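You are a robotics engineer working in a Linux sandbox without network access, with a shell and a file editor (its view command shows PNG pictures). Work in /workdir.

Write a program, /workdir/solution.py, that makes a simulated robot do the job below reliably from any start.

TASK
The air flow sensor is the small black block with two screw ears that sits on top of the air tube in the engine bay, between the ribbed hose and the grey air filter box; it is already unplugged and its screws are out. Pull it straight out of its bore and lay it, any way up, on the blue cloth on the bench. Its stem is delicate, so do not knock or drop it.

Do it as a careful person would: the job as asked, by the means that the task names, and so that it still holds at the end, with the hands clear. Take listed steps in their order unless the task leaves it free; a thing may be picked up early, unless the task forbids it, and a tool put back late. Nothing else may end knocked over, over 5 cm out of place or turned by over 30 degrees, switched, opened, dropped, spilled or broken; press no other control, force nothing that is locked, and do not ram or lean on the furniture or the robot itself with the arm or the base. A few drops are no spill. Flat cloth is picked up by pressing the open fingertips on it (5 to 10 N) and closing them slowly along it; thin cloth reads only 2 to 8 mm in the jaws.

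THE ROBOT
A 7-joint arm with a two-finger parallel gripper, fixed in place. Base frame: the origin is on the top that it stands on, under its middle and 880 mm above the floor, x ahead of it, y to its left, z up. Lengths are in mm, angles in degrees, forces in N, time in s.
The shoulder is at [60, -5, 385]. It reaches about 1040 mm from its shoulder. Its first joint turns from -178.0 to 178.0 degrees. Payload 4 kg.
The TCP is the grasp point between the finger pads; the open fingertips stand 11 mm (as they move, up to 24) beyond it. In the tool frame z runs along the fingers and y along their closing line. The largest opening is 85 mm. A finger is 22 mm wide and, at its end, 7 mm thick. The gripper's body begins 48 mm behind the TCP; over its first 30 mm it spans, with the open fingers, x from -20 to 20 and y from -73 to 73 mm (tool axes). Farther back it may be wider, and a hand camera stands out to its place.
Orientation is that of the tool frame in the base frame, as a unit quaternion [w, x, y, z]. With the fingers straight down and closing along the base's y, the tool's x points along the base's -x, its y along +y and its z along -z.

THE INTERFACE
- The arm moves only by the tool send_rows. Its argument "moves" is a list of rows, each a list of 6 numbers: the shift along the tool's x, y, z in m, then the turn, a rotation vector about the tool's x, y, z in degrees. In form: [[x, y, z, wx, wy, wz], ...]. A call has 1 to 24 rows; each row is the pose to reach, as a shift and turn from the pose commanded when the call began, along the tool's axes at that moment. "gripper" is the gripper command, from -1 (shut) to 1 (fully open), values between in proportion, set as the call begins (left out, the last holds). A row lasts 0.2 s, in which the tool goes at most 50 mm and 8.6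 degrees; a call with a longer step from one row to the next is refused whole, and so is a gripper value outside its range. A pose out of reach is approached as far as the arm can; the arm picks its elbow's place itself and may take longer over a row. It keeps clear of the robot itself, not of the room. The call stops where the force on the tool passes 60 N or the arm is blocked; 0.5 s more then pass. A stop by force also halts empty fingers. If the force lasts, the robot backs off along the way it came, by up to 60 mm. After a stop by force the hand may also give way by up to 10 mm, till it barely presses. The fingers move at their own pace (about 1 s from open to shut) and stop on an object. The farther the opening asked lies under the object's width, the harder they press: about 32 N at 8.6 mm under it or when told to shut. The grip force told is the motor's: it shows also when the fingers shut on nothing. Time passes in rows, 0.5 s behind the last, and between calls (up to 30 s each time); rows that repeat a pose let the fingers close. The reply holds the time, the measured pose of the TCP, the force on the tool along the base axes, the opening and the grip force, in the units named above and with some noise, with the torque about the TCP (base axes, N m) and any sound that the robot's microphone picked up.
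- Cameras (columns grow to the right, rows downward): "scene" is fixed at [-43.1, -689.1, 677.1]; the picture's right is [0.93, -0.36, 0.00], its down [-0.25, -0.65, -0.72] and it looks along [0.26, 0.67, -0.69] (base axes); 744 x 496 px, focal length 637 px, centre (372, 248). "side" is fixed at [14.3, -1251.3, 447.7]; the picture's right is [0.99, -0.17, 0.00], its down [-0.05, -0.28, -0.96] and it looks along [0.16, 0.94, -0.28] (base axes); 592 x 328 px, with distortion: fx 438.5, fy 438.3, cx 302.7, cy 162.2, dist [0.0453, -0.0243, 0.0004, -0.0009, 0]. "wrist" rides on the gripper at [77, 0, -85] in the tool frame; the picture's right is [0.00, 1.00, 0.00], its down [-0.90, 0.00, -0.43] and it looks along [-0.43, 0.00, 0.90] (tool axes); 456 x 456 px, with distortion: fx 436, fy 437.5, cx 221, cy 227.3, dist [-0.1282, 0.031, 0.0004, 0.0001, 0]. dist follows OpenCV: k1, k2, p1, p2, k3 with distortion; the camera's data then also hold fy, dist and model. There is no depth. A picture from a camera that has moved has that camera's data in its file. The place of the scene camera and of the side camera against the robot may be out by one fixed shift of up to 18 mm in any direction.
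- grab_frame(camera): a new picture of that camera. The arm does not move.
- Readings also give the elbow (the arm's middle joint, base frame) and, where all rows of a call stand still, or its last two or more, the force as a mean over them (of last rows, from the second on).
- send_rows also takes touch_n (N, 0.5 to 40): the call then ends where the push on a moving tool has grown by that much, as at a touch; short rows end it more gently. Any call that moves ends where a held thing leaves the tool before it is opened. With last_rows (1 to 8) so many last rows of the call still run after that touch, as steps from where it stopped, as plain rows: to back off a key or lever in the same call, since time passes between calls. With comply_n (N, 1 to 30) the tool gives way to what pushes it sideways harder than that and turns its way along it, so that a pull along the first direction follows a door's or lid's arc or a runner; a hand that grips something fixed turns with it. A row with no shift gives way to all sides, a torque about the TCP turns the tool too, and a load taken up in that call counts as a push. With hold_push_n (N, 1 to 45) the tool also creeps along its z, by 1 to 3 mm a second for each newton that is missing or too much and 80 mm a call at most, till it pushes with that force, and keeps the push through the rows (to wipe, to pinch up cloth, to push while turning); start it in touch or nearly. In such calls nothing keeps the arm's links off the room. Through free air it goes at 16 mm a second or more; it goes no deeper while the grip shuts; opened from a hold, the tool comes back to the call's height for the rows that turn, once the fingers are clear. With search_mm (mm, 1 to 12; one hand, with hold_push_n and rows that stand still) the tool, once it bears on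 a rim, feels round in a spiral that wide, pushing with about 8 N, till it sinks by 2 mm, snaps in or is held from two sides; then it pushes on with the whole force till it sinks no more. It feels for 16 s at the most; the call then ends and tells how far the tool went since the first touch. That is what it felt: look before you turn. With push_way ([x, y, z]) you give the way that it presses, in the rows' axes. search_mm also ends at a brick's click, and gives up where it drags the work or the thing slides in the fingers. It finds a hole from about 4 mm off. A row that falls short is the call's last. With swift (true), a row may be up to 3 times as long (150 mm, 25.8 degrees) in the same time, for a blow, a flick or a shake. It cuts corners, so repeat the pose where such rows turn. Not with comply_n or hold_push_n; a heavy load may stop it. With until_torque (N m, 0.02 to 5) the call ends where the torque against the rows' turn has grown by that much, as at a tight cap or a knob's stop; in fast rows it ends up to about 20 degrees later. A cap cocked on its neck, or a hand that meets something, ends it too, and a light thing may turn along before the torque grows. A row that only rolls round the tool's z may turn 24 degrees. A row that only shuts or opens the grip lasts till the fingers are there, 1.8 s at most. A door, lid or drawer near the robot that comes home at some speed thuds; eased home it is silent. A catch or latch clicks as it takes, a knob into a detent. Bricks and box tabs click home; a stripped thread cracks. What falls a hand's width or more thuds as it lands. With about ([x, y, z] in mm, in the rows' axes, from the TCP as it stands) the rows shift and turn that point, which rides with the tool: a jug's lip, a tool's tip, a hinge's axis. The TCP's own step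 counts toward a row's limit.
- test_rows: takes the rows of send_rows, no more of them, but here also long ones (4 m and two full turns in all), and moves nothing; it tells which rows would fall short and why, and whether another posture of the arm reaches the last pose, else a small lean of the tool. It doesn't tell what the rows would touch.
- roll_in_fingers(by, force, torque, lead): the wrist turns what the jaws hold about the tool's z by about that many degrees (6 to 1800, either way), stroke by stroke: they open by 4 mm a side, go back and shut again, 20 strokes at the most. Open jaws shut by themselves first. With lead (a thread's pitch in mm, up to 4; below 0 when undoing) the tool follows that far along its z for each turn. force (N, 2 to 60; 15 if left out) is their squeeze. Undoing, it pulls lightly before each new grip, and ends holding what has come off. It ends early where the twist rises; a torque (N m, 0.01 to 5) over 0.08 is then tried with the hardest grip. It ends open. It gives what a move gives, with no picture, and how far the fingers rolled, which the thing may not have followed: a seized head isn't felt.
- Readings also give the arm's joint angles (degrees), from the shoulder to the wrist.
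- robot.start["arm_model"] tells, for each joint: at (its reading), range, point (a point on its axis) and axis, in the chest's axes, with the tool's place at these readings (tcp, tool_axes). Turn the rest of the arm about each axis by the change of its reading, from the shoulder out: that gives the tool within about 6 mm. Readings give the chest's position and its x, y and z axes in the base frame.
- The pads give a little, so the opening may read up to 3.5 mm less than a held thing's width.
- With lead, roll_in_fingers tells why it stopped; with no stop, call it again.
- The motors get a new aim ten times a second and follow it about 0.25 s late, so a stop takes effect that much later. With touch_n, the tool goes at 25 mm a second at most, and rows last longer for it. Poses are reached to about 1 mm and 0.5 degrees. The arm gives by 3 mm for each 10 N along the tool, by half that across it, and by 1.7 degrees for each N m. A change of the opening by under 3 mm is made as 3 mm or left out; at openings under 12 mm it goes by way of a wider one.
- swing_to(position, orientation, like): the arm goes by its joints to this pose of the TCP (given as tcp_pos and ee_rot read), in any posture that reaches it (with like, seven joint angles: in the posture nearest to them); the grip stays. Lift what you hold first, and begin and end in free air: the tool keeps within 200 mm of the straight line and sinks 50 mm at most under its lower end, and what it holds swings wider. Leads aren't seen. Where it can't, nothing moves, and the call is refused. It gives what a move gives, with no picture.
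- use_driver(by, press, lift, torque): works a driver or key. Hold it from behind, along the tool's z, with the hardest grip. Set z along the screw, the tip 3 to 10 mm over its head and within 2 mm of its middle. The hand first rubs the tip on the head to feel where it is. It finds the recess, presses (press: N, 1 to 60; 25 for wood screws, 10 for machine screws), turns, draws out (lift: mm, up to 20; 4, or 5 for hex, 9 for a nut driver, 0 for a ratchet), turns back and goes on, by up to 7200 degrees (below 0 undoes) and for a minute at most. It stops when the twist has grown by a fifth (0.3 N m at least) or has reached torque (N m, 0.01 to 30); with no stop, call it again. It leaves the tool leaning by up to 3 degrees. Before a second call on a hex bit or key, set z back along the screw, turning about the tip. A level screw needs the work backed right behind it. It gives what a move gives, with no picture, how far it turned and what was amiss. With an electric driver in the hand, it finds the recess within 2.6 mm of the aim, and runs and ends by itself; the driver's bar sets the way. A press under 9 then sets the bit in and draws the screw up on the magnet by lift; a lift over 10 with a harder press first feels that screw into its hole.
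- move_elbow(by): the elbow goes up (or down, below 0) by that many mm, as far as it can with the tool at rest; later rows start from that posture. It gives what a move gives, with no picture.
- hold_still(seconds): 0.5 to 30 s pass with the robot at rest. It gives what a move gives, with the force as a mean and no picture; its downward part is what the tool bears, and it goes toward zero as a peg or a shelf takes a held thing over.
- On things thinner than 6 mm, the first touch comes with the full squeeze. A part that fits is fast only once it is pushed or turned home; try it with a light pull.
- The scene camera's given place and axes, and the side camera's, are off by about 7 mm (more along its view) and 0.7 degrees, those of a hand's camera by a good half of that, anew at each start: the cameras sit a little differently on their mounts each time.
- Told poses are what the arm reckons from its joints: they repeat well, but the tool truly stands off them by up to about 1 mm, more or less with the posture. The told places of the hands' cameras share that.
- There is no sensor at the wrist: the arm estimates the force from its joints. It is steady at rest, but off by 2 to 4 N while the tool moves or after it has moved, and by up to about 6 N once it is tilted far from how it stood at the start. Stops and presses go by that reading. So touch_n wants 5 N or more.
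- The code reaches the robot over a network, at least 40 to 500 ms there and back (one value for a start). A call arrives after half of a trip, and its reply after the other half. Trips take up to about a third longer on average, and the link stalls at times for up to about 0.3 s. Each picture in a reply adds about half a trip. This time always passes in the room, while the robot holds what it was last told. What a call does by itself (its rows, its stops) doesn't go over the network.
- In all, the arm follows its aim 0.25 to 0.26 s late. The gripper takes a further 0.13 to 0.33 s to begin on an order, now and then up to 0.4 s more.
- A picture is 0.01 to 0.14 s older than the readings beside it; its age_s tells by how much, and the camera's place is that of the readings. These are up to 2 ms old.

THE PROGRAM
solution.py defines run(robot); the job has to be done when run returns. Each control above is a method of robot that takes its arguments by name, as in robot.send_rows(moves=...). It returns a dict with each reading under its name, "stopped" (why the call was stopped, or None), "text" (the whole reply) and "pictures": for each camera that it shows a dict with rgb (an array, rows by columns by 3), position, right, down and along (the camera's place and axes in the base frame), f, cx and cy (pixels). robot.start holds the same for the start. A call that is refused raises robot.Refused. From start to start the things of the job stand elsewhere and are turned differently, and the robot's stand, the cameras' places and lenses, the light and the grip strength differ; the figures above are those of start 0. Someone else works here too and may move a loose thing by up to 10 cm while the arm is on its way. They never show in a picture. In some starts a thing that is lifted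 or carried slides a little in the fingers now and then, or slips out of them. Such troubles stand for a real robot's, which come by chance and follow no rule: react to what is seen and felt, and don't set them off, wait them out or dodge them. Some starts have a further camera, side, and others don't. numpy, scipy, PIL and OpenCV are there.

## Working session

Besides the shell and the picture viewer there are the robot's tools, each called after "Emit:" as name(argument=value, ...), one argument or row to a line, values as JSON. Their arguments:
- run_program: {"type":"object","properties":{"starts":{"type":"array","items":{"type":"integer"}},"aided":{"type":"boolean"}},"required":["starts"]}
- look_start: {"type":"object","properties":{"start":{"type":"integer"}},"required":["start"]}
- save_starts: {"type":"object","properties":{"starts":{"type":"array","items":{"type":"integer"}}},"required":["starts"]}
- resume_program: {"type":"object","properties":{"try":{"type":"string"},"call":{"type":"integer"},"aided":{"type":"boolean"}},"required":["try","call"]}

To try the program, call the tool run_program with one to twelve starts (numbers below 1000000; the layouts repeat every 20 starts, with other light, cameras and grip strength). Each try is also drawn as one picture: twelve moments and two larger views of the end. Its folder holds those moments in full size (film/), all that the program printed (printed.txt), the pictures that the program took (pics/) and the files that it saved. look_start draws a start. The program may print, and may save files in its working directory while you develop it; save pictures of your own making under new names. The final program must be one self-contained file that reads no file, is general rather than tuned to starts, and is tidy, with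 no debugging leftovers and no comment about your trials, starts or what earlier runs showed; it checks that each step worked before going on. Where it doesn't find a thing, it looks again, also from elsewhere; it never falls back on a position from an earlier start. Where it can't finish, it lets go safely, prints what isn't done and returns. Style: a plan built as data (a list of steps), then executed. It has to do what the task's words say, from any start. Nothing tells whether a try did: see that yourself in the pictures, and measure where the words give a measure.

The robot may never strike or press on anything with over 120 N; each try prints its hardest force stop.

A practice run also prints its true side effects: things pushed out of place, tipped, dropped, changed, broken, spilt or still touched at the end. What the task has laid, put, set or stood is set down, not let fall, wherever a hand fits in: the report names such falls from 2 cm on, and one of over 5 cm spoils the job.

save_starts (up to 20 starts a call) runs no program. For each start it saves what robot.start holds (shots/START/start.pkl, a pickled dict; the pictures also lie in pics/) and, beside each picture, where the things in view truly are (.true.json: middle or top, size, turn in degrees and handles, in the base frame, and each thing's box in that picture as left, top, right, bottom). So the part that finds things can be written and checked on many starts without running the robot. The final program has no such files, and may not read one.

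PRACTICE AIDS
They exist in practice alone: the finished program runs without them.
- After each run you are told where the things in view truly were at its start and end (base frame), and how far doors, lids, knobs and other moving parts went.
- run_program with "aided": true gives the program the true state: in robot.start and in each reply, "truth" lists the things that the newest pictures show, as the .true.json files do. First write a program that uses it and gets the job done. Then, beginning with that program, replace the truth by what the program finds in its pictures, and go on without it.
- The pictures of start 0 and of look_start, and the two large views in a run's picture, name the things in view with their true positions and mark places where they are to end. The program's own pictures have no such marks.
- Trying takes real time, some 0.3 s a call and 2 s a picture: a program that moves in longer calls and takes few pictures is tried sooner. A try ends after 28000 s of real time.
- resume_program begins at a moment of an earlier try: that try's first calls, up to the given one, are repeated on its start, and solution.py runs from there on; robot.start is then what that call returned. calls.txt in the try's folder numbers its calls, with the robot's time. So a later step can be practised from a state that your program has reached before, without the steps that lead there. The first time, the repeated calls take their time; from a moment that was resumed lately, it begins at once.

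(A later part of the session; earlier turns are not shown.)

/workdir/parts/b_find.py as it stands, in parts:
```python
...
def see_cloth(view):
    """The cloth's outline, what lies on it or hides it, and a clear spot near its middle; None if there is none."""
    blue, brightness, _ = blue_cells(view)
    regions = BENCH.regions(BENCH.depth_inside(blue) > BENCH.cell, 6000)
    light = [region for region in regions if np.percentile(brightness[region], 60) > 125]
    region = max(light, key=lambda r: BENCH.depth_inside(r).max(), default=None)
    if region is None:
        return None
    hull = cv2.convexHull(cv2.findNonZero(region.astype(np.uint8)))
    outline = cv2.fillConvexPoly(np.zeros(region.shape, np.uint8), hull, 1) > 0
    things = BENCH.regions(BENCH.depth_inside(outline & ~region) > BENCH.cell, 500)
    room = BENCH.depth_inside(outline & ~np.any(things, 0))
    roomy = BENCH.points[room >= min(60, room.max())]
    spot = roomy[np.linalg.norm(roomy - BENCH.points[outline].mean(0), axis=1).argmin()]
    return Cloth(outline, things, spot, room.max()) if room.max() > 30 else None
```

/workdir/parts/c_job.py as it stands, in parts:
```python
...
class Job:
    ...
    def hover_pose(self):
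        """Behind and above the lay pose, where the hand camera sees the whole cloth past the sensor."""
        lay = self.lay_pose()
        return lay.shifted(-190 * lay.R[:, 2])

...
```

Emit:
run_program(
  starts=[21,22,138],
)

```text
start 21: the program ran to its end; ended at 93 s after 42 calls; force stops 0; side effects: none; picture: runs/009_start21/film.png
truly, at the start (base frame, mm): air flow sensor middle [509.0, -192.0, -61.0], turned -59.0 degrees; shop cloth middle [40.0, -260.0, 1.0], its own corners [[-69.0, -172.0, 1.0], [-48.0, -369.0, 1.0], [150.0, -349.0, 3.0], [129.0, -150.0, 1.0]], 100% lying open; pliers middle [138.0, -527.0, 8.0], turned 80.0 degrees; torch middle [20.0, -607.0, 22.0], turned -78.0 degrees; cross-head screwdriver middle [219.0, -250.0, 13.0], turned -104.0 degrees; cross-head screwdriver middle [-58.0, -595.0, 13.0], turned -82.0 degrees
truly, at the end (base frame, mm): air flow sensor middle [84.0, -246.0, 16.0], turned 177.0 degrees; shop cloth middle [40.0, -260.0, 1.0], its own corners [[-69.0, -172.0, 1.0], [-48.0, -369.0, 1.0], [150.0, -349.0, 3.0], [129.0, -150.0, 1.0]], 100% lying open; torch middle [20.0, -607.0, 22.0], turned -78.0 degrees; cross-head screwdriver middle [-58.0, -595.0, 13.0], turned -82.0 degrees; pliers middle [138.0, -527.0, 8.0], turned 80.0 degrees; cross-head screwdriver middle [219.0, -250.0, 13.0], turned -104.0 degrees
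truly, parts that move: spray button slides from 0 (shut) to 3 (open) mm: -0 at the start, -0 to -0 on the way, -0 at the end; plug latch turns from 0 (shut) to 9 (open) degrees: -0 at the start, -0 to -0 on the way, -0 at the end
SEEN 0.88 [ 519. -193.  -42.] [460. -70. -50.]
LOOK (np.float64(0.88), 7) [-3.5, 78.9, 5.3, 45.3, 17.8, 87.7, -145.3]
LOOK (np.float64(0.86), 7) [-18.7, 61.9, -5.9, 82.0, 19.9, 48.1, -129.5]
LOOK (np.float64(0.85), 6) [-30.3, 64.8, -28.1, 80.5, 42.1, 58.1, -49.5]
LOOK (np.float64(0.83), 7) [-64.6, 70.1, -53.2, 98.6, 59.5, 40.6, 26.6]
LOOK (np.float64(0.81), 6) [-40.8, 74.5, -51.7, 80.4, 65.0, 71.3, 67.9]
POSE 0.86 [ 515.8 -188.4  -31.3] [0.226 0.11  0.968] [-0.515  0.857  0.023] [ 2.   2.7 -2.9  0.1  0.1  0.2] 0.16
GRIP 40.0 0.5 [0.5 0.3 0.2]
HOLD 0.75 [ 1.4 -1.1  0.4] [ 0.7  0.1 -0.5]
CLOTH [  77. -247.    1.] 66 [  56. -253.    1.]
CHANGED 54.0
HOLD 0.71 [ 1.3 -1.   0.7] [ 1.  -0.5 -0.5]
TOUCH False 1.2
THING 11 2646.0 21.0
The sensor lies on the cloth and the hand is clear.

start 22: the program ran to its end; ended at 82 s after 37 calls; force stops 0; side effects: none; picture: runs/009_start22/film.png
truly, at the start (base frame, mm): air flow sensor middle [509.0, -192.0, -61.0], turned -59.0 degrees; shop cloth middle [40.0, -260.0, 1.0], its own corners [[-69.0, -172.0, 1.0], [-48.0, -369.0, 1.0], [150.0, -349.0, 3.0], [129.0, -150.0, 1.0]], 100% lying open; spray button middle [625.0, -393.0, 138.0], slid to -0.0 (shut 0.0, open 3.0); plug latch middle [555.0, -126.0, -59.0], turned to -0.0 degrees (shut 0.0, open 9.0); sensor wiring plug middle [548.0, -130.0, -63.0], turned -79.0 degrees; sensor cleaner can middle [625.0, -393.0, 37.0], turned -133.0 degrees; sensor wire middle [587.0, -137.0, -81.0]; sensor wire middle [587.0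, -136.0, -81.0]; sensor wire middle [588.0, -135.0, -81.0]; cross-head screw middle [210.0, -30.0, 23.0], turned -90.0 degrees; steel parts dish middle [210.0, -10.0, 21.0], turned -90.0 degrees; cross-head screw middle [210.0, 10.0, 23.0], turned -90.0 degrees; fuse box lid middle [649.0, -388.0, -75.0], turned -90.0 degrees
truly, at the end (base frame, mm): air flow sensor middle [48.0, -259.0, 16.0], turned 169.0 degrees; shop cloth middle [40.0, -260.0, 1.0], its own corners [[-69.0, -171.0, 1.0], [-48.0, -369.0, 1.0], [150.0, -349.0, 3.0], [129.0, -150.0, 1.0]], 100% lying open; cross-head screwdriver middle [219.0, -436.0, 13.0], turned -104.0 degrees; pliers middle [138.0, -713.0, 8.0], turned 80.0 degrees
truly, parts that move: spray button slides from 0 (shut) to 3 (open) mm: -0 at the start, -0 to -0 on the way, -0 at the end; plug latch turns from 0 (shut) to 9 (open) degrees: -0 at the start, -0 to -0 on the way, -0 at the end
SEEN 0.88 [ 521. -188.  -51.] [428. -90. -50.]
LOOK (np.float64(0.87), 7) [-3.0, 81.7, 6.6, 40.8, 15.9, 90.6, -147.6]
LOOK (np.float64(0.85), 7) [-17.5, 62.6, -4.2, 82.8, 18.4, 45.9, -132.0]
LOOK (np.float64(0.87), 6) [-29.5, 64.6, -27.0, 81.5, 41.1, 57.2, -52.3]
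LOOK (np.float64(0.85), 7) [-63.7, 68.1, -50.9, 101.2, 61.0, 37.1, 20.5]
LOOK (np.float64(0.82), 6) [-41.1, 74.2, -51.3, 80.8, 64.2, 70.5, 65.6]
POSE 0.87 [ 514.4 -187.2  -31. ] [0.227 0.107 0.968] [-0.511  0.859  0.024] [ -0.5  -1.7 -13.2   0.    0.3   0.3] 0.15
GRIP 40.0 3.1 [ 0.4  0.5 -0. ]
HOLD 0.68 [-0.3  0.5  1.4] [ 0.6 -0.2 -1. ]
CLOTH [  41. -259.    1.] 81 [  29. -271.    1.]
CHANGED 351.0
HOLD 0.69 [-0.5  0.9  1.5] [ 0.9 -0.5 -0.9]
TOUCH False 2.6
THING 8 2646.0 54.0
The sensor lies on the cloth and the hand is clear.

start 138: the program ran to its end; ended at 81 s after 37 calls; force stops 0; side effects: none; picture: runs/009_start138/film.png
truly, at the start (base frame, mm): air flow sensor middle [509.0, -192.0, -61.0], turned -59.0 degrees; shop cloth middle [40.0, -260.0, 1.0], its own corners [[-69.0, -172.0, 1.0], [-48.0, -369.0, 1.0], [150.0, -349.0, 3.0], [129.0, -150.0, 1.0]], 100% lying open; spray button middle [625.0, -392.0, 138.0], slid to -0.0 (shut 0.0, open 3.0); sensor cleaner can middle [625.0, -393.0, 37.0], turned -133.0 degrees; cross-head screw middle [210.0, -30.0, 23.0], turned -90.0 degrees; plug latch middle [555.0, -126.0, -59.0], turned to -0.0 degrees (shut 0.0, open 9.0); sensor wiring plug middle [548.0, -130.0, -63.0], turned -79.0 degrees; steel parts dish middle [210.0, -10.0, 21.0], turned -90.0 degrees; cross-head screw middle [210.0, 10.0, 23.0], turned -90.0 degrees; sensor wire middle [587.0, -137.0, -81.0]; sensor wire middle [587.0, -136.0, -81.0]; sensor wire middle [588.0, -134.0, -81.0]; cross-head screwdriver middle [219.0, -414.0, 13.0], turned -104.0 degrees; fuse box lid middle [649.0, -388.0, -75.0], turned -90.0 degrees
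truly, at the end (base frame, mm): air flow sensor middle [58.0, -259.0, 16.0], turned 171.0 degrees; shop cloth middle [40.0, -260.0, 1.0], its own corners [[-69.0, -171.0, 1.0], [-48.0, -369.0, 1.0], [150.0, -349.0, 3.0], [129.0, -150.0, 1.0]], 100% lying open; cross-head screwdriver middle [219.0, -414.0, 13.0], turned -104.0 degrees; pliers middle [138.0, -691.0, 8.0], turned 80.0 degrees
truly, parts that move: spray button slides from 0 (shut) to 3 (open) mm: -0 at the start, -0 to -0 on the way, -0 at the end; plug latch turns from 0 (shut) to 9 (open) degrees: -0 at the start, -0 to -0 on the way, -0 at the end
SEEN 0.89 [ 518. -189.  -45.] [442. -82. -50.]
LOOK (np.float64(0.88), 7) [-3.9, 80.1, 3.5, 43.7, 19.0, 89.3, -147.7]
LOOK (np.float64(0.87), 7) [-19.0, 62.3, -7.2, 81.9, 21.4, 48.8, -132.4]
LOOK (np.float64(0.87), 6) [-30.2, 65.3, -29.0, 80.7, 43.3, 58.6, -52.5]
LOOK (np.float64(0.8), 7) [-64.8, 70.4, -54.2, 99.2, 61.7, 41.2, 22.2]
LOOK (np.float64(0.82), 6) [-41.2, 75.0, -52.5, 80.3, 65.2, 71.8, 66.8]
POSE 0.83 [ 515.3 -187.8  -30.9] [0.227 0.108 0.968] [-0.518  0.855  0.026] [-0.9 -0.5 -5.6 -0.3  0.1  0.3] 0.18
GRIP 40.1 -0.1 [ 0.2  0.  -0.4]
HOLD 0.73 [-0.4  0.7 -0.2] [ 1.2  0.8 -0.7]
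CLOTH [  50. -259.    1.] 77 [  32. -259.    1.]
CHANGED 351.0
HOLD 0.72 [-0.1  1.  -0.4] [ 1.2  0.2 -0.6]
TOUCH False 2.1
THING 8 2502.0 45.0
The sensor lies on the cloth and the hand is clear.
```

View /workdir/runs/009_start21/film.png

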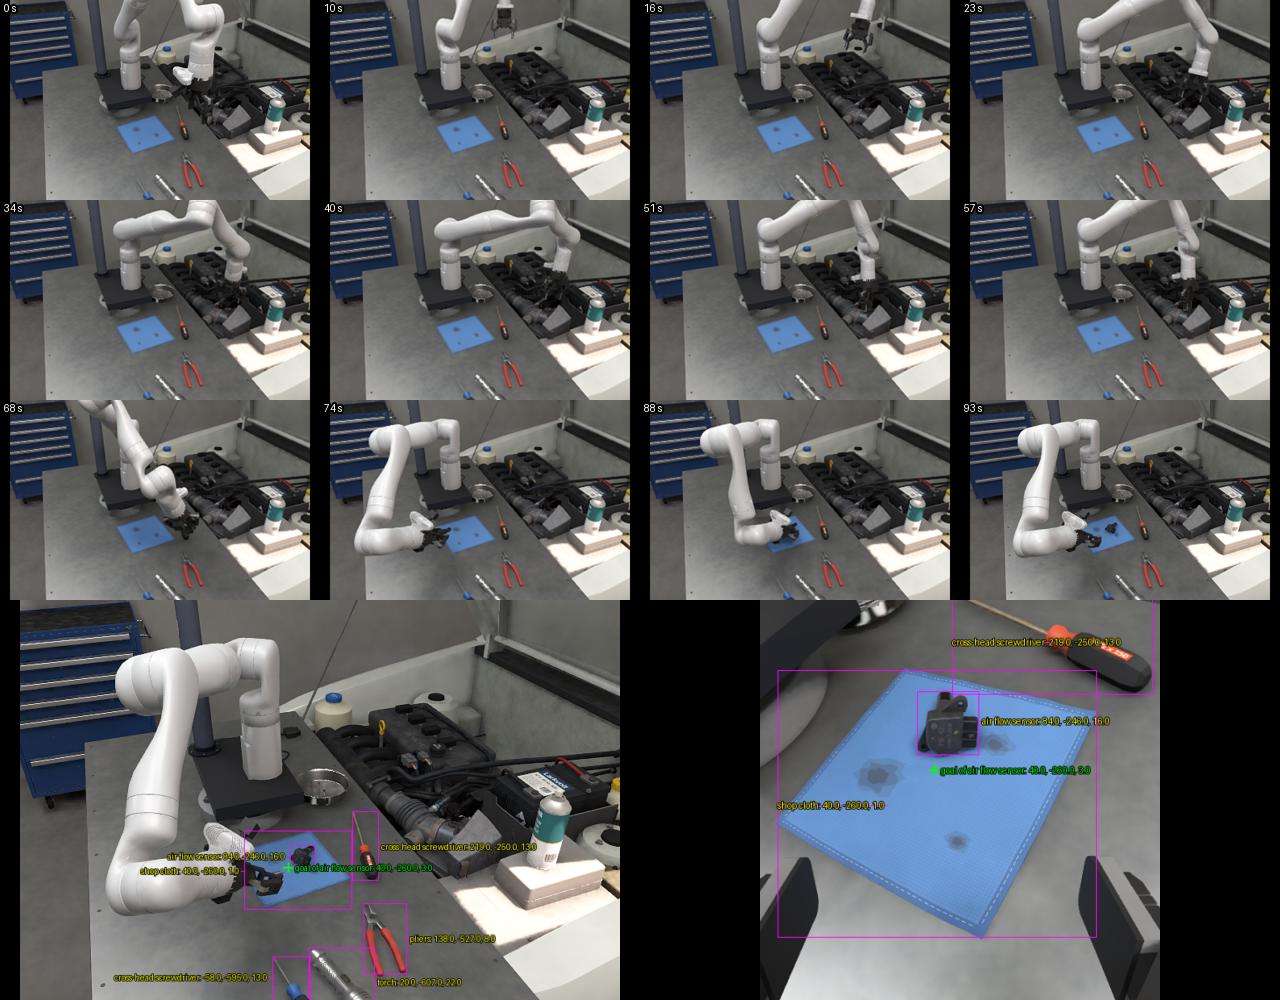

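```bash
cd /workdir && cat runs/009_start21/calls.txt | cut -c1-200; ls runs/009_start21/pics | grep png; cat mont.py
```

```text
1 1.3 s send_rows
2 4.1 s send_rows
3 9.9 s swing_to
4 10.1 s grab_frame
5 11.2 s grab_frame
6 14.1 s send_rows
7 16.4 s swing_to
8 16.5 s grab_frame
9 20.4 s send_rows
10 20.4 s grab_frame
11 23.3 s send_rows
12 23.4 s grab_frame
13 28.6 s send_rows
14 28.7 s grab_frame
15 34.5 s send_rows
16 34.6 s grab_frame
17 39.5 s send_rows
18 39.6 s grab_frame
19 42.7 s move_elbow
20 45.3 s send_rows
21 45.4 s grab_frame
22 47.2 s send_rows
23 50.6 s send_rows
24 51.7 s hold_still
25 53.7 s send_rows
26 54.8 s hold_still
27 57.0 s send_rows
28 61.2 s send_rows
29 63.0 s send_rows
30 68.4 s send_rows
31 72.6 s send_rows
32 73.7 s move_elbow
33 73.8 s grab_frame
34 77.8 s send_rows
35 77.9 s grab_frame
36 82.0 s send_rows
37 86.5 s send_rows
38 88.3 s send_rows
39 90.5 s send_rows
40 92.5 s send_rows
41 92.6 s grab_frame
000_scene.png
000_side.png
000_wrist.png
006_wrist.png
007_scene.png
011_wrist.png
013_wrist.png
016_wrist.png
019_wrist.png
022_wrist.png
025_wrist.png
029_wrist.png
046_wrist.png
048_wrist.png
056_wrist.png
import pickle,json,cv2,numpy as np
def T(s,c='scene'):
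    return {t['name']:t for t in json.load(open(f'shots/{s}/pics/000_{c}.true.json'))['things']}
if __name__=='__main__':
  for s in range(20):
    t={}
    for c in ('scene','wrist','side'): t.update(T(s,c))
    a=t['air flow sensor']
    print(s,a['centre'],a['size'],a['yaw'],a['tilt'],a['foot_top_z'],'cloth',t['shop cloth']['centre'],'plug',t.get('sensor wiring plug',{}).get('centre'),'can',t.get('sensor cleaner can',{}).get('centre'),'cap',t.get('oil filler cap',{}).get('centre'),t.get('oil filler cap',{}).get('yaw'), [k for k in t if k not in T(0)])
  for g in range(0,20,4):
    ims=[]
    for s in range(g,g+4):
        d=pickle.load(open(f'shots/{s}/start.pkl','rb'))
        im=d['pictures']['scene']['rgb'][:,:,::-1].copy()
        b=T(s)['air flow sensor'].get('box')
        if b: cv2.rectangle(im,(b[0]-4,b[1]-4),(b[2]+4,b[3]+4),(0,255,0),1)
        cv2.putText(im,str(s),(10,30),0,1,(0,255,255),2)
        ims.append(im)
    cv2.imwrite(f'pics/m{g}.png',np.vstack([np.hstack(ims[:2]),np.hstack(ims[2:])]))
```

```bash
cd /workdir && cat > cat.py <<'E'
import sys
from PIL import Image
out,per,*fs=sys.argv[1:];per=int(per)
a=[Image.open(f).convert('RGB') for f in fs]
w=max(i.width for i in a);h=max(i.height for i in a)
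m=Image.new('RGB',(w*per,h*-(-len(a)//per)))
for k,i in enumerate(a): m.paste(i,(w*(k%per),h*(k//per)))
m.save(out)
E
python3 cat.py pics/m1.png 3 runs/009_start21/pics/0{46,48,56}_wrist.png $(ls runs/009_start138/pics/*wrist.png | tail -3)
```

```text
(no output)
```

View /workdir/pics/m1.png

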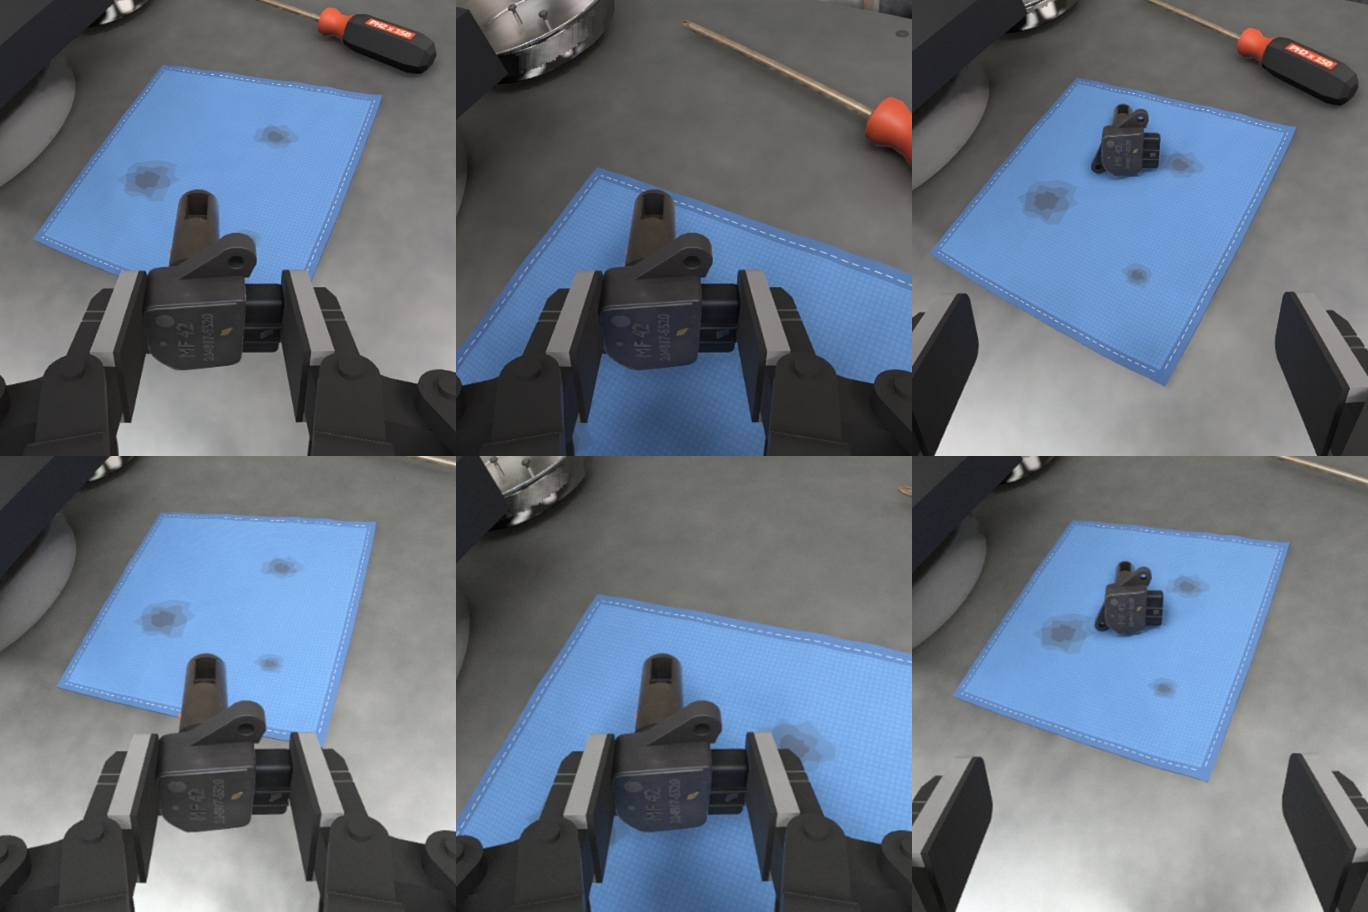

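```bash
cd /workdir && sed -i 's/room >= min(60, room.max())/room >= min(45, room.max())/' parts/b_find.py && sed -i 's/lay.shifted(-190 \* lay/lay.shifted(-220 * lay/; /print("LOOK"/d' parts/c_job.py && cat parts/a_core.py parts/b_find.py parts/c_job.py > solution.py
```

```text
(no output)
```

Emit:
run_program(
  starts=[44,65,86,107,148,169,190,211,232,253],
)

```text
start 44: the program ran to its end; ended at 63 s after 26 calls; force stops 0; side effects: airflow sensor is still touched; picture: runs/010_start44/film.png
truly, at the start (base frame, mm): air flow sensor middle [509.0, -192.0, -61.0], turned -59.0 degrees; shop cloth middle [40.0, -260.0, 1.0], its own corners [[-69.0, -172.0, 1.0], [-48.0, -369.0, 1.0], [150.0, -349.0, 3.0], [129.0, -150.0, 1.0]], 100% lying open; cross-head screwdriver middle [219.0, -232.0, 13.0], turned -104.0 degrees; spray button middle [625.0, -393.0, 138.0], slid to -0.0 (shut 0.0, open 3.0); sensor cleaner can middle [625.0, -393.0, 37.0], turned -133.0 degrees; steel parts dish middle [210.0, -10.0, 21.0], turned -90.0 degrees; plug latch middle [555.0, -126.0, -59.0], turned to -0.0 degrees (shut 0.0, open 9.0); sensor wiring plug middle [548.0, -130.0, -63.0], turned -79.0 degrees; pliers middle [138.0, -509.0, 8.0], turned 80.0 degrees
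truly, at the end (base frame, mm): air flow sensor middle [-109.0, -395.0, 125.0], turned -179.0 degrees; shop cloth middle [40.0, -260.0, 1.0], its own corners [[-69.0, -172.0, 1.0], [-48.0, -369.0, 1.0], [150.0, -349.0, 3.0], [129.0, -150.0, 1.0]], 100% lying open; cross-head screwdriver middle [-58.0, -577.0, 13.0], turned -82.0 degrees; torch middle [20.0, -589.0, 22.0], turned -78.0 degrees; pliers middle [138.0, -509.0, 8.0], turned 80.0 degrees; cross-head screwdriver middle [219.0, -232.0, 13.0], turned -104.0 degrees
truly, parts that move: spray button slides from 0 (shut) to 3 (open) mm: -0 at the start, -0 to -0 on the way, -0 at the end; plug latch turns from 0 (shut) to 9 (open) degrees: -0 at the start, -0 to -0 on the way, -0 at the end
SEEN 0.88 [ 517. -190.  -43.] [450. -96. -50.]
POSE 0.81 [ 513.7 -189.3  -30.6] [0.229 0.109 0.967] [-0.506  0.862  0.023] [ 0.4 -5.1 -3.8 -0.5 -0.   0.1] 0.15
GRIP 39.9 2.4 [1.2 1.5 0.2]
Could not carry it to the cloth: the hand stopped short (out of reach). time_s: 63.1
tcp_pos: [-137.3, -418.1, 146.6]
ee_rot: [-0.186, 0.861, 0.169, 0.443]
ft_force: [-0.7, -1.1, 1.6]
ft_torque: [0.31, 0.02, 0.25]
width: 39.9
grip_force: 28.5
joint angles: [-131.9, 82.8, -22.7, 34.1, -1.6, 117.2, 139.6]
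elbow: [-222.9, -305.9, 440.1]
out of reach, approached as far as the arm can: row 17 (row 17: joint 6 at its end (1 is at the shoulder); short by 5.0 mm and 1.0 degrees)
joints allow a turn about the tool's z of: [320.0, -40.0]
chest position: [-0.1, 0.0, 384.6]
chest axes: [[1.0, 0.0, 0.0], [0.0, 1.0, 0.0], [0.0, 0.0, 1.0]]

start 65: the program ran to its end; ended at 88 s after 38 calls; force stops 0; side effects: none; picture: runs/010_start65/film.png
truly, at the start (base frame, mm): air flow sensor middle [509.0, -192.0, -61.0], turned -59.0 degrees; shop cloth middle [40.0, -260.0, 1.0], its own corners [[-69.0, -172.0, 1.0], [-48.0, -369.0, 1.0], [150.0, -349.0, 3.0], [129.0, -150.0, 1.0]], 100% lying open; spray button middle [625.0, -392.0, 138.0], slid to -0.0 (shut 0.0, open 3.0); plug latch middle [555.0, -126.0, -59.0], turned to -0.0 degrees (shut 0.0, open 9.0); sensor wiring plug middle [548.0, -130.0, -63.0], turned -79.0 degrees; sensor wire middle [587.0, -136.0, -81.0]; sensor wire middle [588.0, -134.0, -81.0]; sensor wire middle [587.0, -137.0, -81.0]; sensor cleaner can middle [625.0, -393.0, 37.0], turned -133.0 degrees; cross-head screw middle [210.0, -30.0, 23.0], turned -90.0 degrees; oil filler cap middle [675.0, 170.0, -30.0], turned -90.0 degrees; cross-head screw middle [210.0, 10.0, 23.0], turned -90.0 degrees; steel parts dish middle [210.0, -10.0, 21.0], turned -90.0 degrees
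truly, at the end (base frame, mm): air flow sensor middle [49.0, -260.0, 16.0], turned 169.0 degrees; shop cloth middle [40.0, -260.0, 1.0], its own corners [[-69.0, -172.0, 1.0], [-48.0, -369.0, 1.0], [150.0, -349.0, 3.0], [129.0, -150.0, 1.0]], 100% lying open; cross-head screwdriver middle [-58.0, -627.0, 13.0], turned -82.0 degrees; torch middle [20.0, -639.0, 22.0], turned -78.0 degrees; pliers middle [138.0, -559.0, 8.0], turned 80.0 degrees; cross-head screwdriver middle [219.0, -282.0, 13.0], turned -104.0 degrees
truly, parts that move: spray button slides from 0 (shut) to 3 (open) mm: -0 at the start, -0 to -0 on the way, -0 at the end; plug latch turns from 0 (shut) to 9 (open) degrees: -0 at the start, -0 to -0 on the way, -0 at the end
SEEN 0.88 [ 521. -195.  -38.] [426. -82. -50.]
POSE 0.81 [ 514.9 -187.7  -30.6] [0.225 0.113 0.968] [-0.514  0.858  0.019] [ 3.7 -1.3 -0.2 -0.3  0.4  0.4] 0.15
GRIP 40.0 1.6 [ 0.9 -0.   0. ]
HOLD 0.72 [-0.2  0.8  0.8] [ 0.7  0.5 -0.8]
CLOTH [  41. -259.    1.] 81 [  38. -241.    1.]
CHANGED 279.0
HOLD 0.71 [-0.4  1.   0.8] [ 0.8  0.5 -0.9]
TOUCH False 3.0
TOUCH False 3.0
THING 9 2646.0 53.95349
The sensor lies on the cloth and the hand is clear.

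start 86: the program ran to its end; ended at 93 s after 39 calls; force stops 0; side effects: none; picture: runs/010_start86/film.png
truly, at the start (base frame, mm): air flow sensor middle [509.0, -192.0, -61.0], turned -59.0 degrees; shop cloth middle [40.0, -260.0, 1.0], its own corners [[-69.0, -172.0, 1.0], [-48.0, -369.0, 1.0], [150.0, -349.0, 3.0], [129.0, -150.0, 1.0]], 100% lying open; cross-head screwdriver middle [219.0, -377.0, 13.0], turned -104.0 degrees; pliers middle [138.0, -654.0, 8.0], turned 80.0 degrees; torch middle [20.0, -734.0, 22.0], turned -78.0 degrees; cross-head screwdriver middle [-58.0, -722.0, 13.0], turned -82.0 degrees; spray can cap middle [250.0, -800.0, 25.0], turned -90.0 degrees
truly, at the end (base frame, mm): air flow sensor middle [45.0, -262.0, 16.0], turned 169.0 degrees; shop cloth middle [40.0, -260.0, 1.0], its own corners [[-69.0, -172.0, 1.0], [-48.0, -369.0, 1.0], [150.0, -349.0, 3.0], [129.0, -150.0, 1.0]], 100% lying open; cross-head screwdriver middle [219.0, -377.0, 13.0], turned -104.0 degrees; cross-head screwdriver middle [-58.0, -722.0, 13.0], turned -82.0 degrees; torch middle [20.0, -734.0, 22.0], turned -78.0 degrees; pliers middle [138.0, -654.0, 8.0], turned 80.0 degrees
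truly, parts that move: plug latch turns from 0 (shut) to 9 (open) degrees: -0 at the start, -0 to -0 on the way, -0 at the end; spray button slides from 0 (shut) to 3 (open) mm: -0 at the start, -0 to -0 on the way, -0 at the end
SEEN 0.88 [ 518. -192.  -41.] [446. -88. -50.]
POSE 0.84 [ 515.  -187.5  -31.4] [0.227 0.108 0.968] [-0.505  0.863  0.022] [ 0.8 -0.4 -1.5 -0.2  0.1  0.1] 0.16
GRIP 40.0 3.5 [1.2 0.2 0.1]
GRIP 40.0 2.5 [1.2 0.2 0.1]
HOLD 0.72 [0.  0.2 1.8] [ 0.   0.6 -0.6]
CLOTH [  38. -262.    1.] 86 [  26. -271.    1.]
CHANGED 810.0
HOLD 0.72 [-0.1  0.2  1.5] [ 0.4 -0.1 -0.8]
TOUCH False 2.1
THING 7 2511.0 57.0
The sensor lies on the cloth and the hand is clear.

start 107: the program ran to its end; ended at 85 s after 36 calls; force stops 0; side effects: none; picture: runs/010_start107/film.png
truly, at the start (base frame, mm): air flow sensor middle [509.0, -192.0, -61.0], turned -59.0 degrees; shop cloth middle [40.0, -260.0, 1.0], its own corners [[-69.0, -172.0, 1.0], [-48.0, -369.0, 1.0], [150.0, -349.0, 3.0], [129.0, -150.0, 1.0]], 100% lying open; plug latch middle [555.0, -126.0, -59.0], turned to -0.0 degrees (shut 0.0, open 9.0); sensor wiring plug middle [548.0, -130.0, -63.0], turned -79.0 degrees; spray button middle [625.0, -393.0, 138.0], slid to -0.0 (shut 0.0, open 3.0); sensor wire middle [587.0, -136.0, -81.0]; sensor wire middle [588.0, -135.0, -81.0]; sensor wire middle [587.0, -137.0, -81.0]; sensor cleaner can middle [625.0, -393.0, 37.0], turned -133.0 degrees; oil filler cap middle [675.0, 170.0, -30.0], turned -90.0 degrees; steel parts dish middle [210.0, -10.0, 21.0], turned -90.0 degrees
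truly, at the end (base frame, mm): air flow sensor middle [61.0, -248.0, 16.0], turned 171.0 degrees; shop cloth middle [40.0, -260.0, 1.0], its own corners [[-69.0, -172.0, 1.0], [-48.0, -369.0, 1.0], [150.0, -349.0, 3.0], [129.0, -150.0, 1.0]], 100% lying open; cross-head screwdriver middle [219.0, -425.0, 13.0], turned -104.0 degrees
truly, parts that move: plug latch turns from 0 (shut) to 9 (open) degrees: -0 at the start, -0 to -0 on the way, -0 at the end; spray button slides from 0 (shut) to 3 (open) mm: -0 at the start, -0 to -0 on the way, -0 at the end
SEEN 0.89 [ 521. -193.  -41.] [472. -84. -50.]
POSE 0.82 [ 516.6 -189.4  -30.8] [0.227 0.112 0.967] [-0.515  0.857  0.021] [-0.9 -2.6 -3.3 -0.2  0.6  0.4] 0.15
GRIP 40.0 2.4 [0.9 0.4 0.3]
HOLD 0.68 [ 2.  -0.7  0.7] [ 0.5  0.9 -1. ]
CLOTH [  53. -247.    1.] 71 [  68. -253.    1.]
CHANGED 72.0
HOLD 0.67 [ 1.8 -0.5  0.5] [ 0.4  0.9 -0.9]
TOUCH False 0.4
THING 12 1989.0 45.0
The sensor lies on the cloth and the hand is clear.

start 148: the program ran to its end; ended at 85 s after 37 calls; force stops 0; side effects: none; picture: runs/010_start148/film.png
truly, at the start (base frame, mm): air flow sensor middle [509.0, -192.0, -61.0], turned -59.0 degrees; shop cloth middle [40.0, -260.0, 1.0], its own corners [[-69.0, -172.0, 1.0], [-48.0, -369.0, 1.0], [150.0, -349.0, 3.0], [129.0, -150.0, 1.0]], 100% lying open; spray button middle [625.0, -392.0, 138.0], slid to -0.0 (shut 0.0, open 3.0); sensor cleaner can middle [625.0, -393.0, 37.0], turned -133.0 degrees; plug latch middle [555.0, -126.0, -59.0], turned to -0.0 degrees (shut 0.0, open 9.0); sensor wiring plug middle [548.0, -130.0, -63.0], turned -79.0 degrees; sensor wire middle [587.0, -137.0, -81.0]; sensor wire middle [587.0, -136.0, -81.0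]; sensor wire middle [588.0, -134.0, -81.0]; fuse box lid middle [649.0, -388.0, -75.0], turned -90.0 degrees; cross-head screwdriver middle [219.0, -252.0, 13.0], turned -104.0 degrees
truly, at the end (base frame, mm): air flow sensor middle [49.0, -262.0, 16.0], turned 169.0 degrees; shop cloth middle [40.0, -260.0, 1.0], its own corners [[-69.0, -171.0, 1.0], [-47.0, -369.0, 1.0], [150.0, -348.0, 3.0], [129.0, -150.0, 1.0]], 100% lying open; cross-head screwdriver middle [-58.0, -597.0, 13.0], turned -82.0 degrees; torch middle [20.0, -609.0, 22.0], turned -78.0 degrees; pliers middle [138.0, -529.0, 8.0], turned 80.0 degrees; cross-head screwdriver middle [219.0, -252.0, 13.0], turned -104.0 degrees
truly, parts that move: spray button slides from 0 (shut) to 3 (open) mm: -0 at the start, -0 to -0 on the way, -0 at the end; plug latch turns from 0 (shut) to 9 (open) degrees: -0 at the start, -0 to -0 on the way, -0 at the end
SEEN 0.85 [ 519. -186.  -45.] [ 434. -100.  -50.]
POSE 0.81 [ 514.9 -189.2  -30.4] [0.229 0.11  0.967] [-0.51   0.86   0.023] [-1.2 -4.7 -6.8 -0.1 -0.2  0.2] 0.16
GRIP 40.0 1.5 [ 1.3  0.7 -0.2]
HOLD 0.7 [ 1.1 -1.3  1.7] [ 0.4 -0.  -0.7]
CLOTH [  41. -262.    1.] 85 [  38. -271.    1.]
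CHANGED 405.0
HOLD 0.71 [ 0.4 -1.1  1.4] [ 0.2  0.1 -0.4]
TOUCH False 1.5
THING 9 2628.0 51.0
The sensor lies on the cloth and the hand is clear.

start 169: the program ran to its end; ended at 97 s after 39 calls; force stops 0; side effects: none; picture: runs/010_start169/film.png
truly, at the start (base frame, mm): air flow sensor middle [509.0, -192.0, -61.0], turned -59.0 degrees; shop cloth middle [40.0, -260.0, 1.0], its own corners [[-69.0, -172.0, 1.0], [-48.0, -369.0, 1.0], [150.0, -349.0, 3.0], [129.0, -150.0, 1.0]], 100% lying open; spray button middle [625.0, -393.0, 138.0], slid to -0.0 (shut 0.0, open 3.0); sensor cleaner can middle [625.0, -393.0, 37.0], turned -133.0 degrees; cross-head screwdriver middle [219.0, -357.0, 13.0], turned -104.0 degrees; fuse box lid middle [649.0, -388.0, -75.0], turned -90.0 degrees; plug latch middle [555.0, -126.0, -59.0], turned to -0.0 degrees (shut 0.0, open 9.0); sensor wiring plug middle [548.0, -130.0, -63.0], turned -79.0 degrees; sensor wire middle [587.0, -137.0, -81.0]; sensor wire middle [587.0, -136.0, -81.0]; sensor wire middle [588.0, -135.0, -81.0]
truly, at the end (base frame, mm): air flow sensor middle [48.0, -259.0, 16.0], turned 169.0 degrees; shop cloth middle [40.0, -260.0, 1.0], its own corners [[-69.0, -171.0, 1.0], [-48.0, -369.0, 1.0], [150.0, -349.0, 3.0], [129.0, -150.0, 1.0]], 100% lying open; cross-head screwdriver middle [219.0, -357.0, 13.0], turned -104.0 degrees; torch middle [20.0, -714.0, 22.0], turned -78.0 degrees; pliers middle [138.0, -634.0, 8.0], turned 80.0 degrees
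truly, parts that move: spray button slides from 0 (shut) to 3 (open) mm: -0 at the start, -0 to -0 on the way, -0 at the end; plug latch turns from 0 (shut) to 9 (open) degrees: -0 at the start, -0 to -0 on the way, -0 at the end
SEEN 0.85 [ 515. -194.  -38.] [444. -86. -50.]
POSE 0.75 [ 514.9 -187.   -30.6] [0.228 0.112 0.967] [-0.503  0.864  0.018] [ 0.1 -0.6 -0.  -0.5  0.4  0.2] 0.17
GRIP 40.0 -0.4 [0.2 0.7 0.1]
HOLD 0.72 [0.  1.7 1. ] [ 0.6 -1.1 -1. ]
CLOTH [  41. -259.    1.] 87 [  32. -268.    1.]
CHANGED 279.0
HOLD 0.7 [0.3 1.7 1.4] [ 0.9 -1.5 -1. ]
TOUCH False 3.1
TOUCH False 3.3
THING 9 2547.0 54.0
The sensor lies on the cloth and the hand is clear.

start 190: the program ran to its end; ended at 90 s after 37 calls; force stops 0; side effects: none; picture: runs/010_start190/film.png
truly, at the start (base frame, mm): air flow sensor middle [509.0, -192.0, -61.0], turned -59.0 degrees; shop cloth middle [40.0, -260.0, 1.0], its own corners [[-69.0, -172.0, 1.0], [-48.0, -369.0, 1.0], [150.0, -349.0, 3.0], [129.0, -150.0, 1.0]], 100% lying open; cross-head screwdriver middle [219.0, -405.0, 13.0], turned -104.0 degrees; spray button middle [625.0, -393.0, 138.0], slid to -0.0 (shut 0.0, open 3.0); pliers middle [138.0, -682.0, 8.0], turned 80.0 degrees; sensor cleaner can middle [625.0, -393.0, 37.0], turned -133.0 degrees; spray can cap middle [250.0, -800.0, 25.0], turned -90.0 degrees
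truly, at the end (base frame, mm): air flow sensor middle [49.0, -262.0, 16.0], turned 168.0 degrees; shop cloth middle [40.0, -260.0, 1.0], its own corners [[-69.0, -172.0, 1.0], [-48.0, -369.0, 1.0], [150.0, -349.0, 3.0], [129.0, -150.0, 1.0]], 100% lying open; cross-head screwdriver middle [219.0, -405.0, 13.0], turned -104.0 degrees; torch middle [20.0, -762.0, 22.0], turned -78.0 degrees; pliers middle [138.0, -682.0, 8.0], turned 80.0 degrees
truly, parts that move: spray button slides from 0 (shut) to 3 (open) mm: -0 at the start, -0 to -0 on the way, -0 at the end; plug latch turns from 0 (shut) to 9 (open) degrees: -0 at the start, -0 to -0 on the way, -0 at the end
SEEN 0.86 [ 516. -191.  -33.] [442. -90. -50.]
POSE 0.77 [ 516.1 -189.1  -30.9] [0.224 0.113 0.968] [-0.506  0.862  0.016] [-3.  -0.8  7.2 -0.5  0.3  0.4] 0.17
GRIP 40.1 -0.5 [ 0.6  0.5 -0.3]
HOLD 0.71 [ 2.3 -1.2  0.8] [ 0.4 -0.7 -0.6]
CLOTH [  41. -262.    1.] 77 [  47. -262.    1.]
CHANGED 576.0
HOLD 0.7 [ 2.1 -1.   0.5] [ 0.4 -0.7 -0.5]
TOUCH False 0.9
THING 10 2556.0 52.772095
The sensor lies on the cloth and the hand is clear.

start 211: the program ran to its end; ended at 85 s after 36 calls; force stops 0; side effects: none; picture: runs/010_start211/film.png
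truly, at the start (base frame, mm): air flow sensor middle [509.0, -192.0, -61.0], turned -59.0 degrees; shop cloth middle [40.0, -260.0, 1.0], its own corners [[-69.0, -172.0, 1.0], [-48.0, -369.0, 1.0], [150.0, -349.0, 3.0], [129.0, -150.0, 1.0]], 100% lying open; cross-head screwdriver middle [219.0, -430.0, 13.0], turned -104.0 degrees; pliers middle [138.0, -707.0, 8.0], turned 80.0 degrees
truly, at the end (base frame, mm): air flow sensor middle [52.0, -260.0, 16.0], turned 169.0 degrees; shop cloth middle [40.0, -260.0, 1.0], its own corners [[-69.0, -172.0, 1.0], [-48.0, -369.0, 1.0], [150.0, -349.0, 3.0], [129.0, -150.0, 1.0]], 100% lying open; cross-head screwdriver middle [219.0, -430.0, 13.0], turned -104.0 degrees; pliers middle [138.0, -707.0, 8.0], turned 80.0 degrees
truly, parts that move: spray button slides from 0 (shut) to 3 (open) mm: -0 at the start, -0 to -0 on the way, -0 at the end; plug latch turns from 0 (shut) to 9 (open) degrees: -0 at the start, -0 to -0 on the way, -0 at the end
SEEN 0.87 [ 517. -195.  -37.] [448. -92. -50.]
POSE 0.87 [ 514.6 -188.6  -30.9] [0.228 0.11  0.968] [-0.51   0.86   0.022] [ 3.5 -0.4  2.8 -0.3  0.   0. ] 0.17
GRIP 40.0 2.9 [1.2 0.9 0.2]
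HOLD 0.68 [ 0.1 -0.6  1.9] [ 0.5  0.1 -0.5]
CLOTH [  44. -259.    1.] 76 [  59. -265.    1.]
CHANGED 414.0
HOLD 0.69 [-0.1 -0.6  1.7] [ 0.6  0.1 -0.4]
TOUCH False 1.9
THING 9 2556.0 52.181396
The sensor lies on the cloth and the hand is clear.

start 232: the program ran to its end; ended at 89 s after 36 calls; force stops 0; side effects: none; picture: runs/010_start232/film.png
truly, at the start (base frame, mm): air flow sensor middle [509.0, -192.0, -61.0], turned -59.0 degrees; shop cloth middle [40.0, -260.0, 1.0], its own corners [[-69.0, -172.0, 1.0], [-48.0, -369.0, 1.0], [150.0, -349.0, 3.0], [129.0, -150.0, 1.0]], 100% lying open; cross-head screwdriver middle [219.0, -442.0, 13.0], turned -104.0 degrees; spray button middle [625.0, -393.0, 138.0], slid to -0.0 (shut 0.0, open 3.0); pliers middle [138.0, -719.0, 8.0], turned 80.0 degrees
truly, at the end (base frame, mm): air flow sensor middle [47.0, -259.0, 16.0], turned 171.0 degrees; shop cloth middle [40.0, -260.0, 1.0], its own corners [[-69.0, -172.0, 1.0], [-48.0, -369.0, 1.0], [150.0, -349.0, 3.0], [129.0, -150.0, 1.0]], 100% lying open; cross-head screwdriver middle [219.0, -442.0, 13.0], turned -104.0 degrees
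truly, parts that move: spray button slides from 0 (shut) to 3 (open) mm: -0 at the start, -0 to -0 on the way, -0 at the end; plug latch turns from 0 (shut) to 9 (open) degrees: -0 at the start, -0 to -0 on the way, -0 at the end
SEEN 0.86 [ 517. -197.  -44.] [424. -62. -50.]
POSE 0.78 [ 515.8 -187.4  -30.6] [0.229 0.111 0.967] [-0.507  0.862  0.021] [ 1.5  2.6 -3.3 -0.2  0.4  0.4] 0.14
GRIP 40.0 -0.1 [0.  0.1 0.6]
HOLD 0.68 [ 0.5  1.1 -0.6] [-0.5 -0.1  0. ]
CLOTH [  41. -259.    1.] 83 [  29. -235.    1.]
CHANGED 261.0
HOLD 0.68 [ 0.7  1.1 -0.1] [ 0.  -0.4 -0.3]
TOUCH False 2.5
THING 10 2610.0 54.0
The sensor lies on the cloth and the hand is clear.

start 253: the program ran to its end; ended at 93 s after 37 calls; force stops 0; side effects: none; picture: runs/010_start253/film.png
truly, at the start (base frame, mm): air flow sensor middle [509.0, -192.0, -61.0], turned -59.0 degrees; shop cloth middle [40.0, -260.0, 1.0], its own corners [[-69.0, -172.0, 1.0], [-48.0, -369.0, 1.0], [150.0, -349.0, 3.0], [129.0, -150.0, 1.0]], 100% lying open; plug latch middle [555.0, -126.0, -59.0], turned to -0.0 degrees (shut 0.0, open 9.0); sensor wiring plug middle [548.0, -130.0, -63.0], turned -79.0 degrees; spray button middle [625.0, -392.0, 138.0], slid to -0.0 (shut 0.0, open 3.0); sensor wire middle [587.0, -137.0, -81.0]; sensor wire middle [587.0, -136.0, -81.0]; sensor wire middle [588.0, -134.0, -81.0]; sensor cleaner can middle [625.0, -393.0, 37.0], turned -133.0 degrees; steel parts dish middle [210.0, -10.0, 21.0], turned -90.0 degrees; fuse box lid middle [649.0, -388.0, -75.0], turned -90.0 degrees; oil filler cap middle [675.0, 170.0, -30.0], turned -90.0 degrees
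truly, at the end (base frame, mm): air flow sensor middle [57.0, -259.0, 16.0], turned 172.0 degrees; shop cloth middle [40.0, -260.0, 1.0], its own corners [[-69.0, -171.0, 1.0], [-48.0, -369.0, 1.0], [150.0, -349.0, 3.0], [129.0, -150.0, 1.0]], 100% lying open; cross-head screwdriver middle [219.0, -408.0, 13.0], turned -104.0 degrees
truly, parts that move: plug latch turns from 0 (shut) to 9 (open) degrees: -0 at the start, -0 to -0 on the way, -0 at the end; spray button slides from 0 (shut) to 3 (open) mm: -0 at the start, -0 to -0 on the way, -0 at the end
SEEN 0.84 [ 518. -191.  -41.] [438. -72. -50.]
POSE 0.78 [ 516.2 -189.3  -31.1] [0.228 0.109 0.967] [-0.507  0.862  0.022] [-1.4 -2.7 -0.3 -0.3  0.2  0.1] 0.17
GRIP 40.1 3.4 [0.7 0.3 0.6]
HOLD 0.68 [ 0.9 -0.4  0.5] [ 0.8  0.3 -1. ]
CLOTH [  50. -259.    1.] 70 [  56. -244.    1.]
CHANGED 342.0
HOLD 0.64 [ 1.4 -0.8  0.7] [ 0.8 -0.  -0.6]
TOUCH False 1.1
THING 10 2799.0 42.5907
The sensor lies on the cloth and the hand is clear.
```

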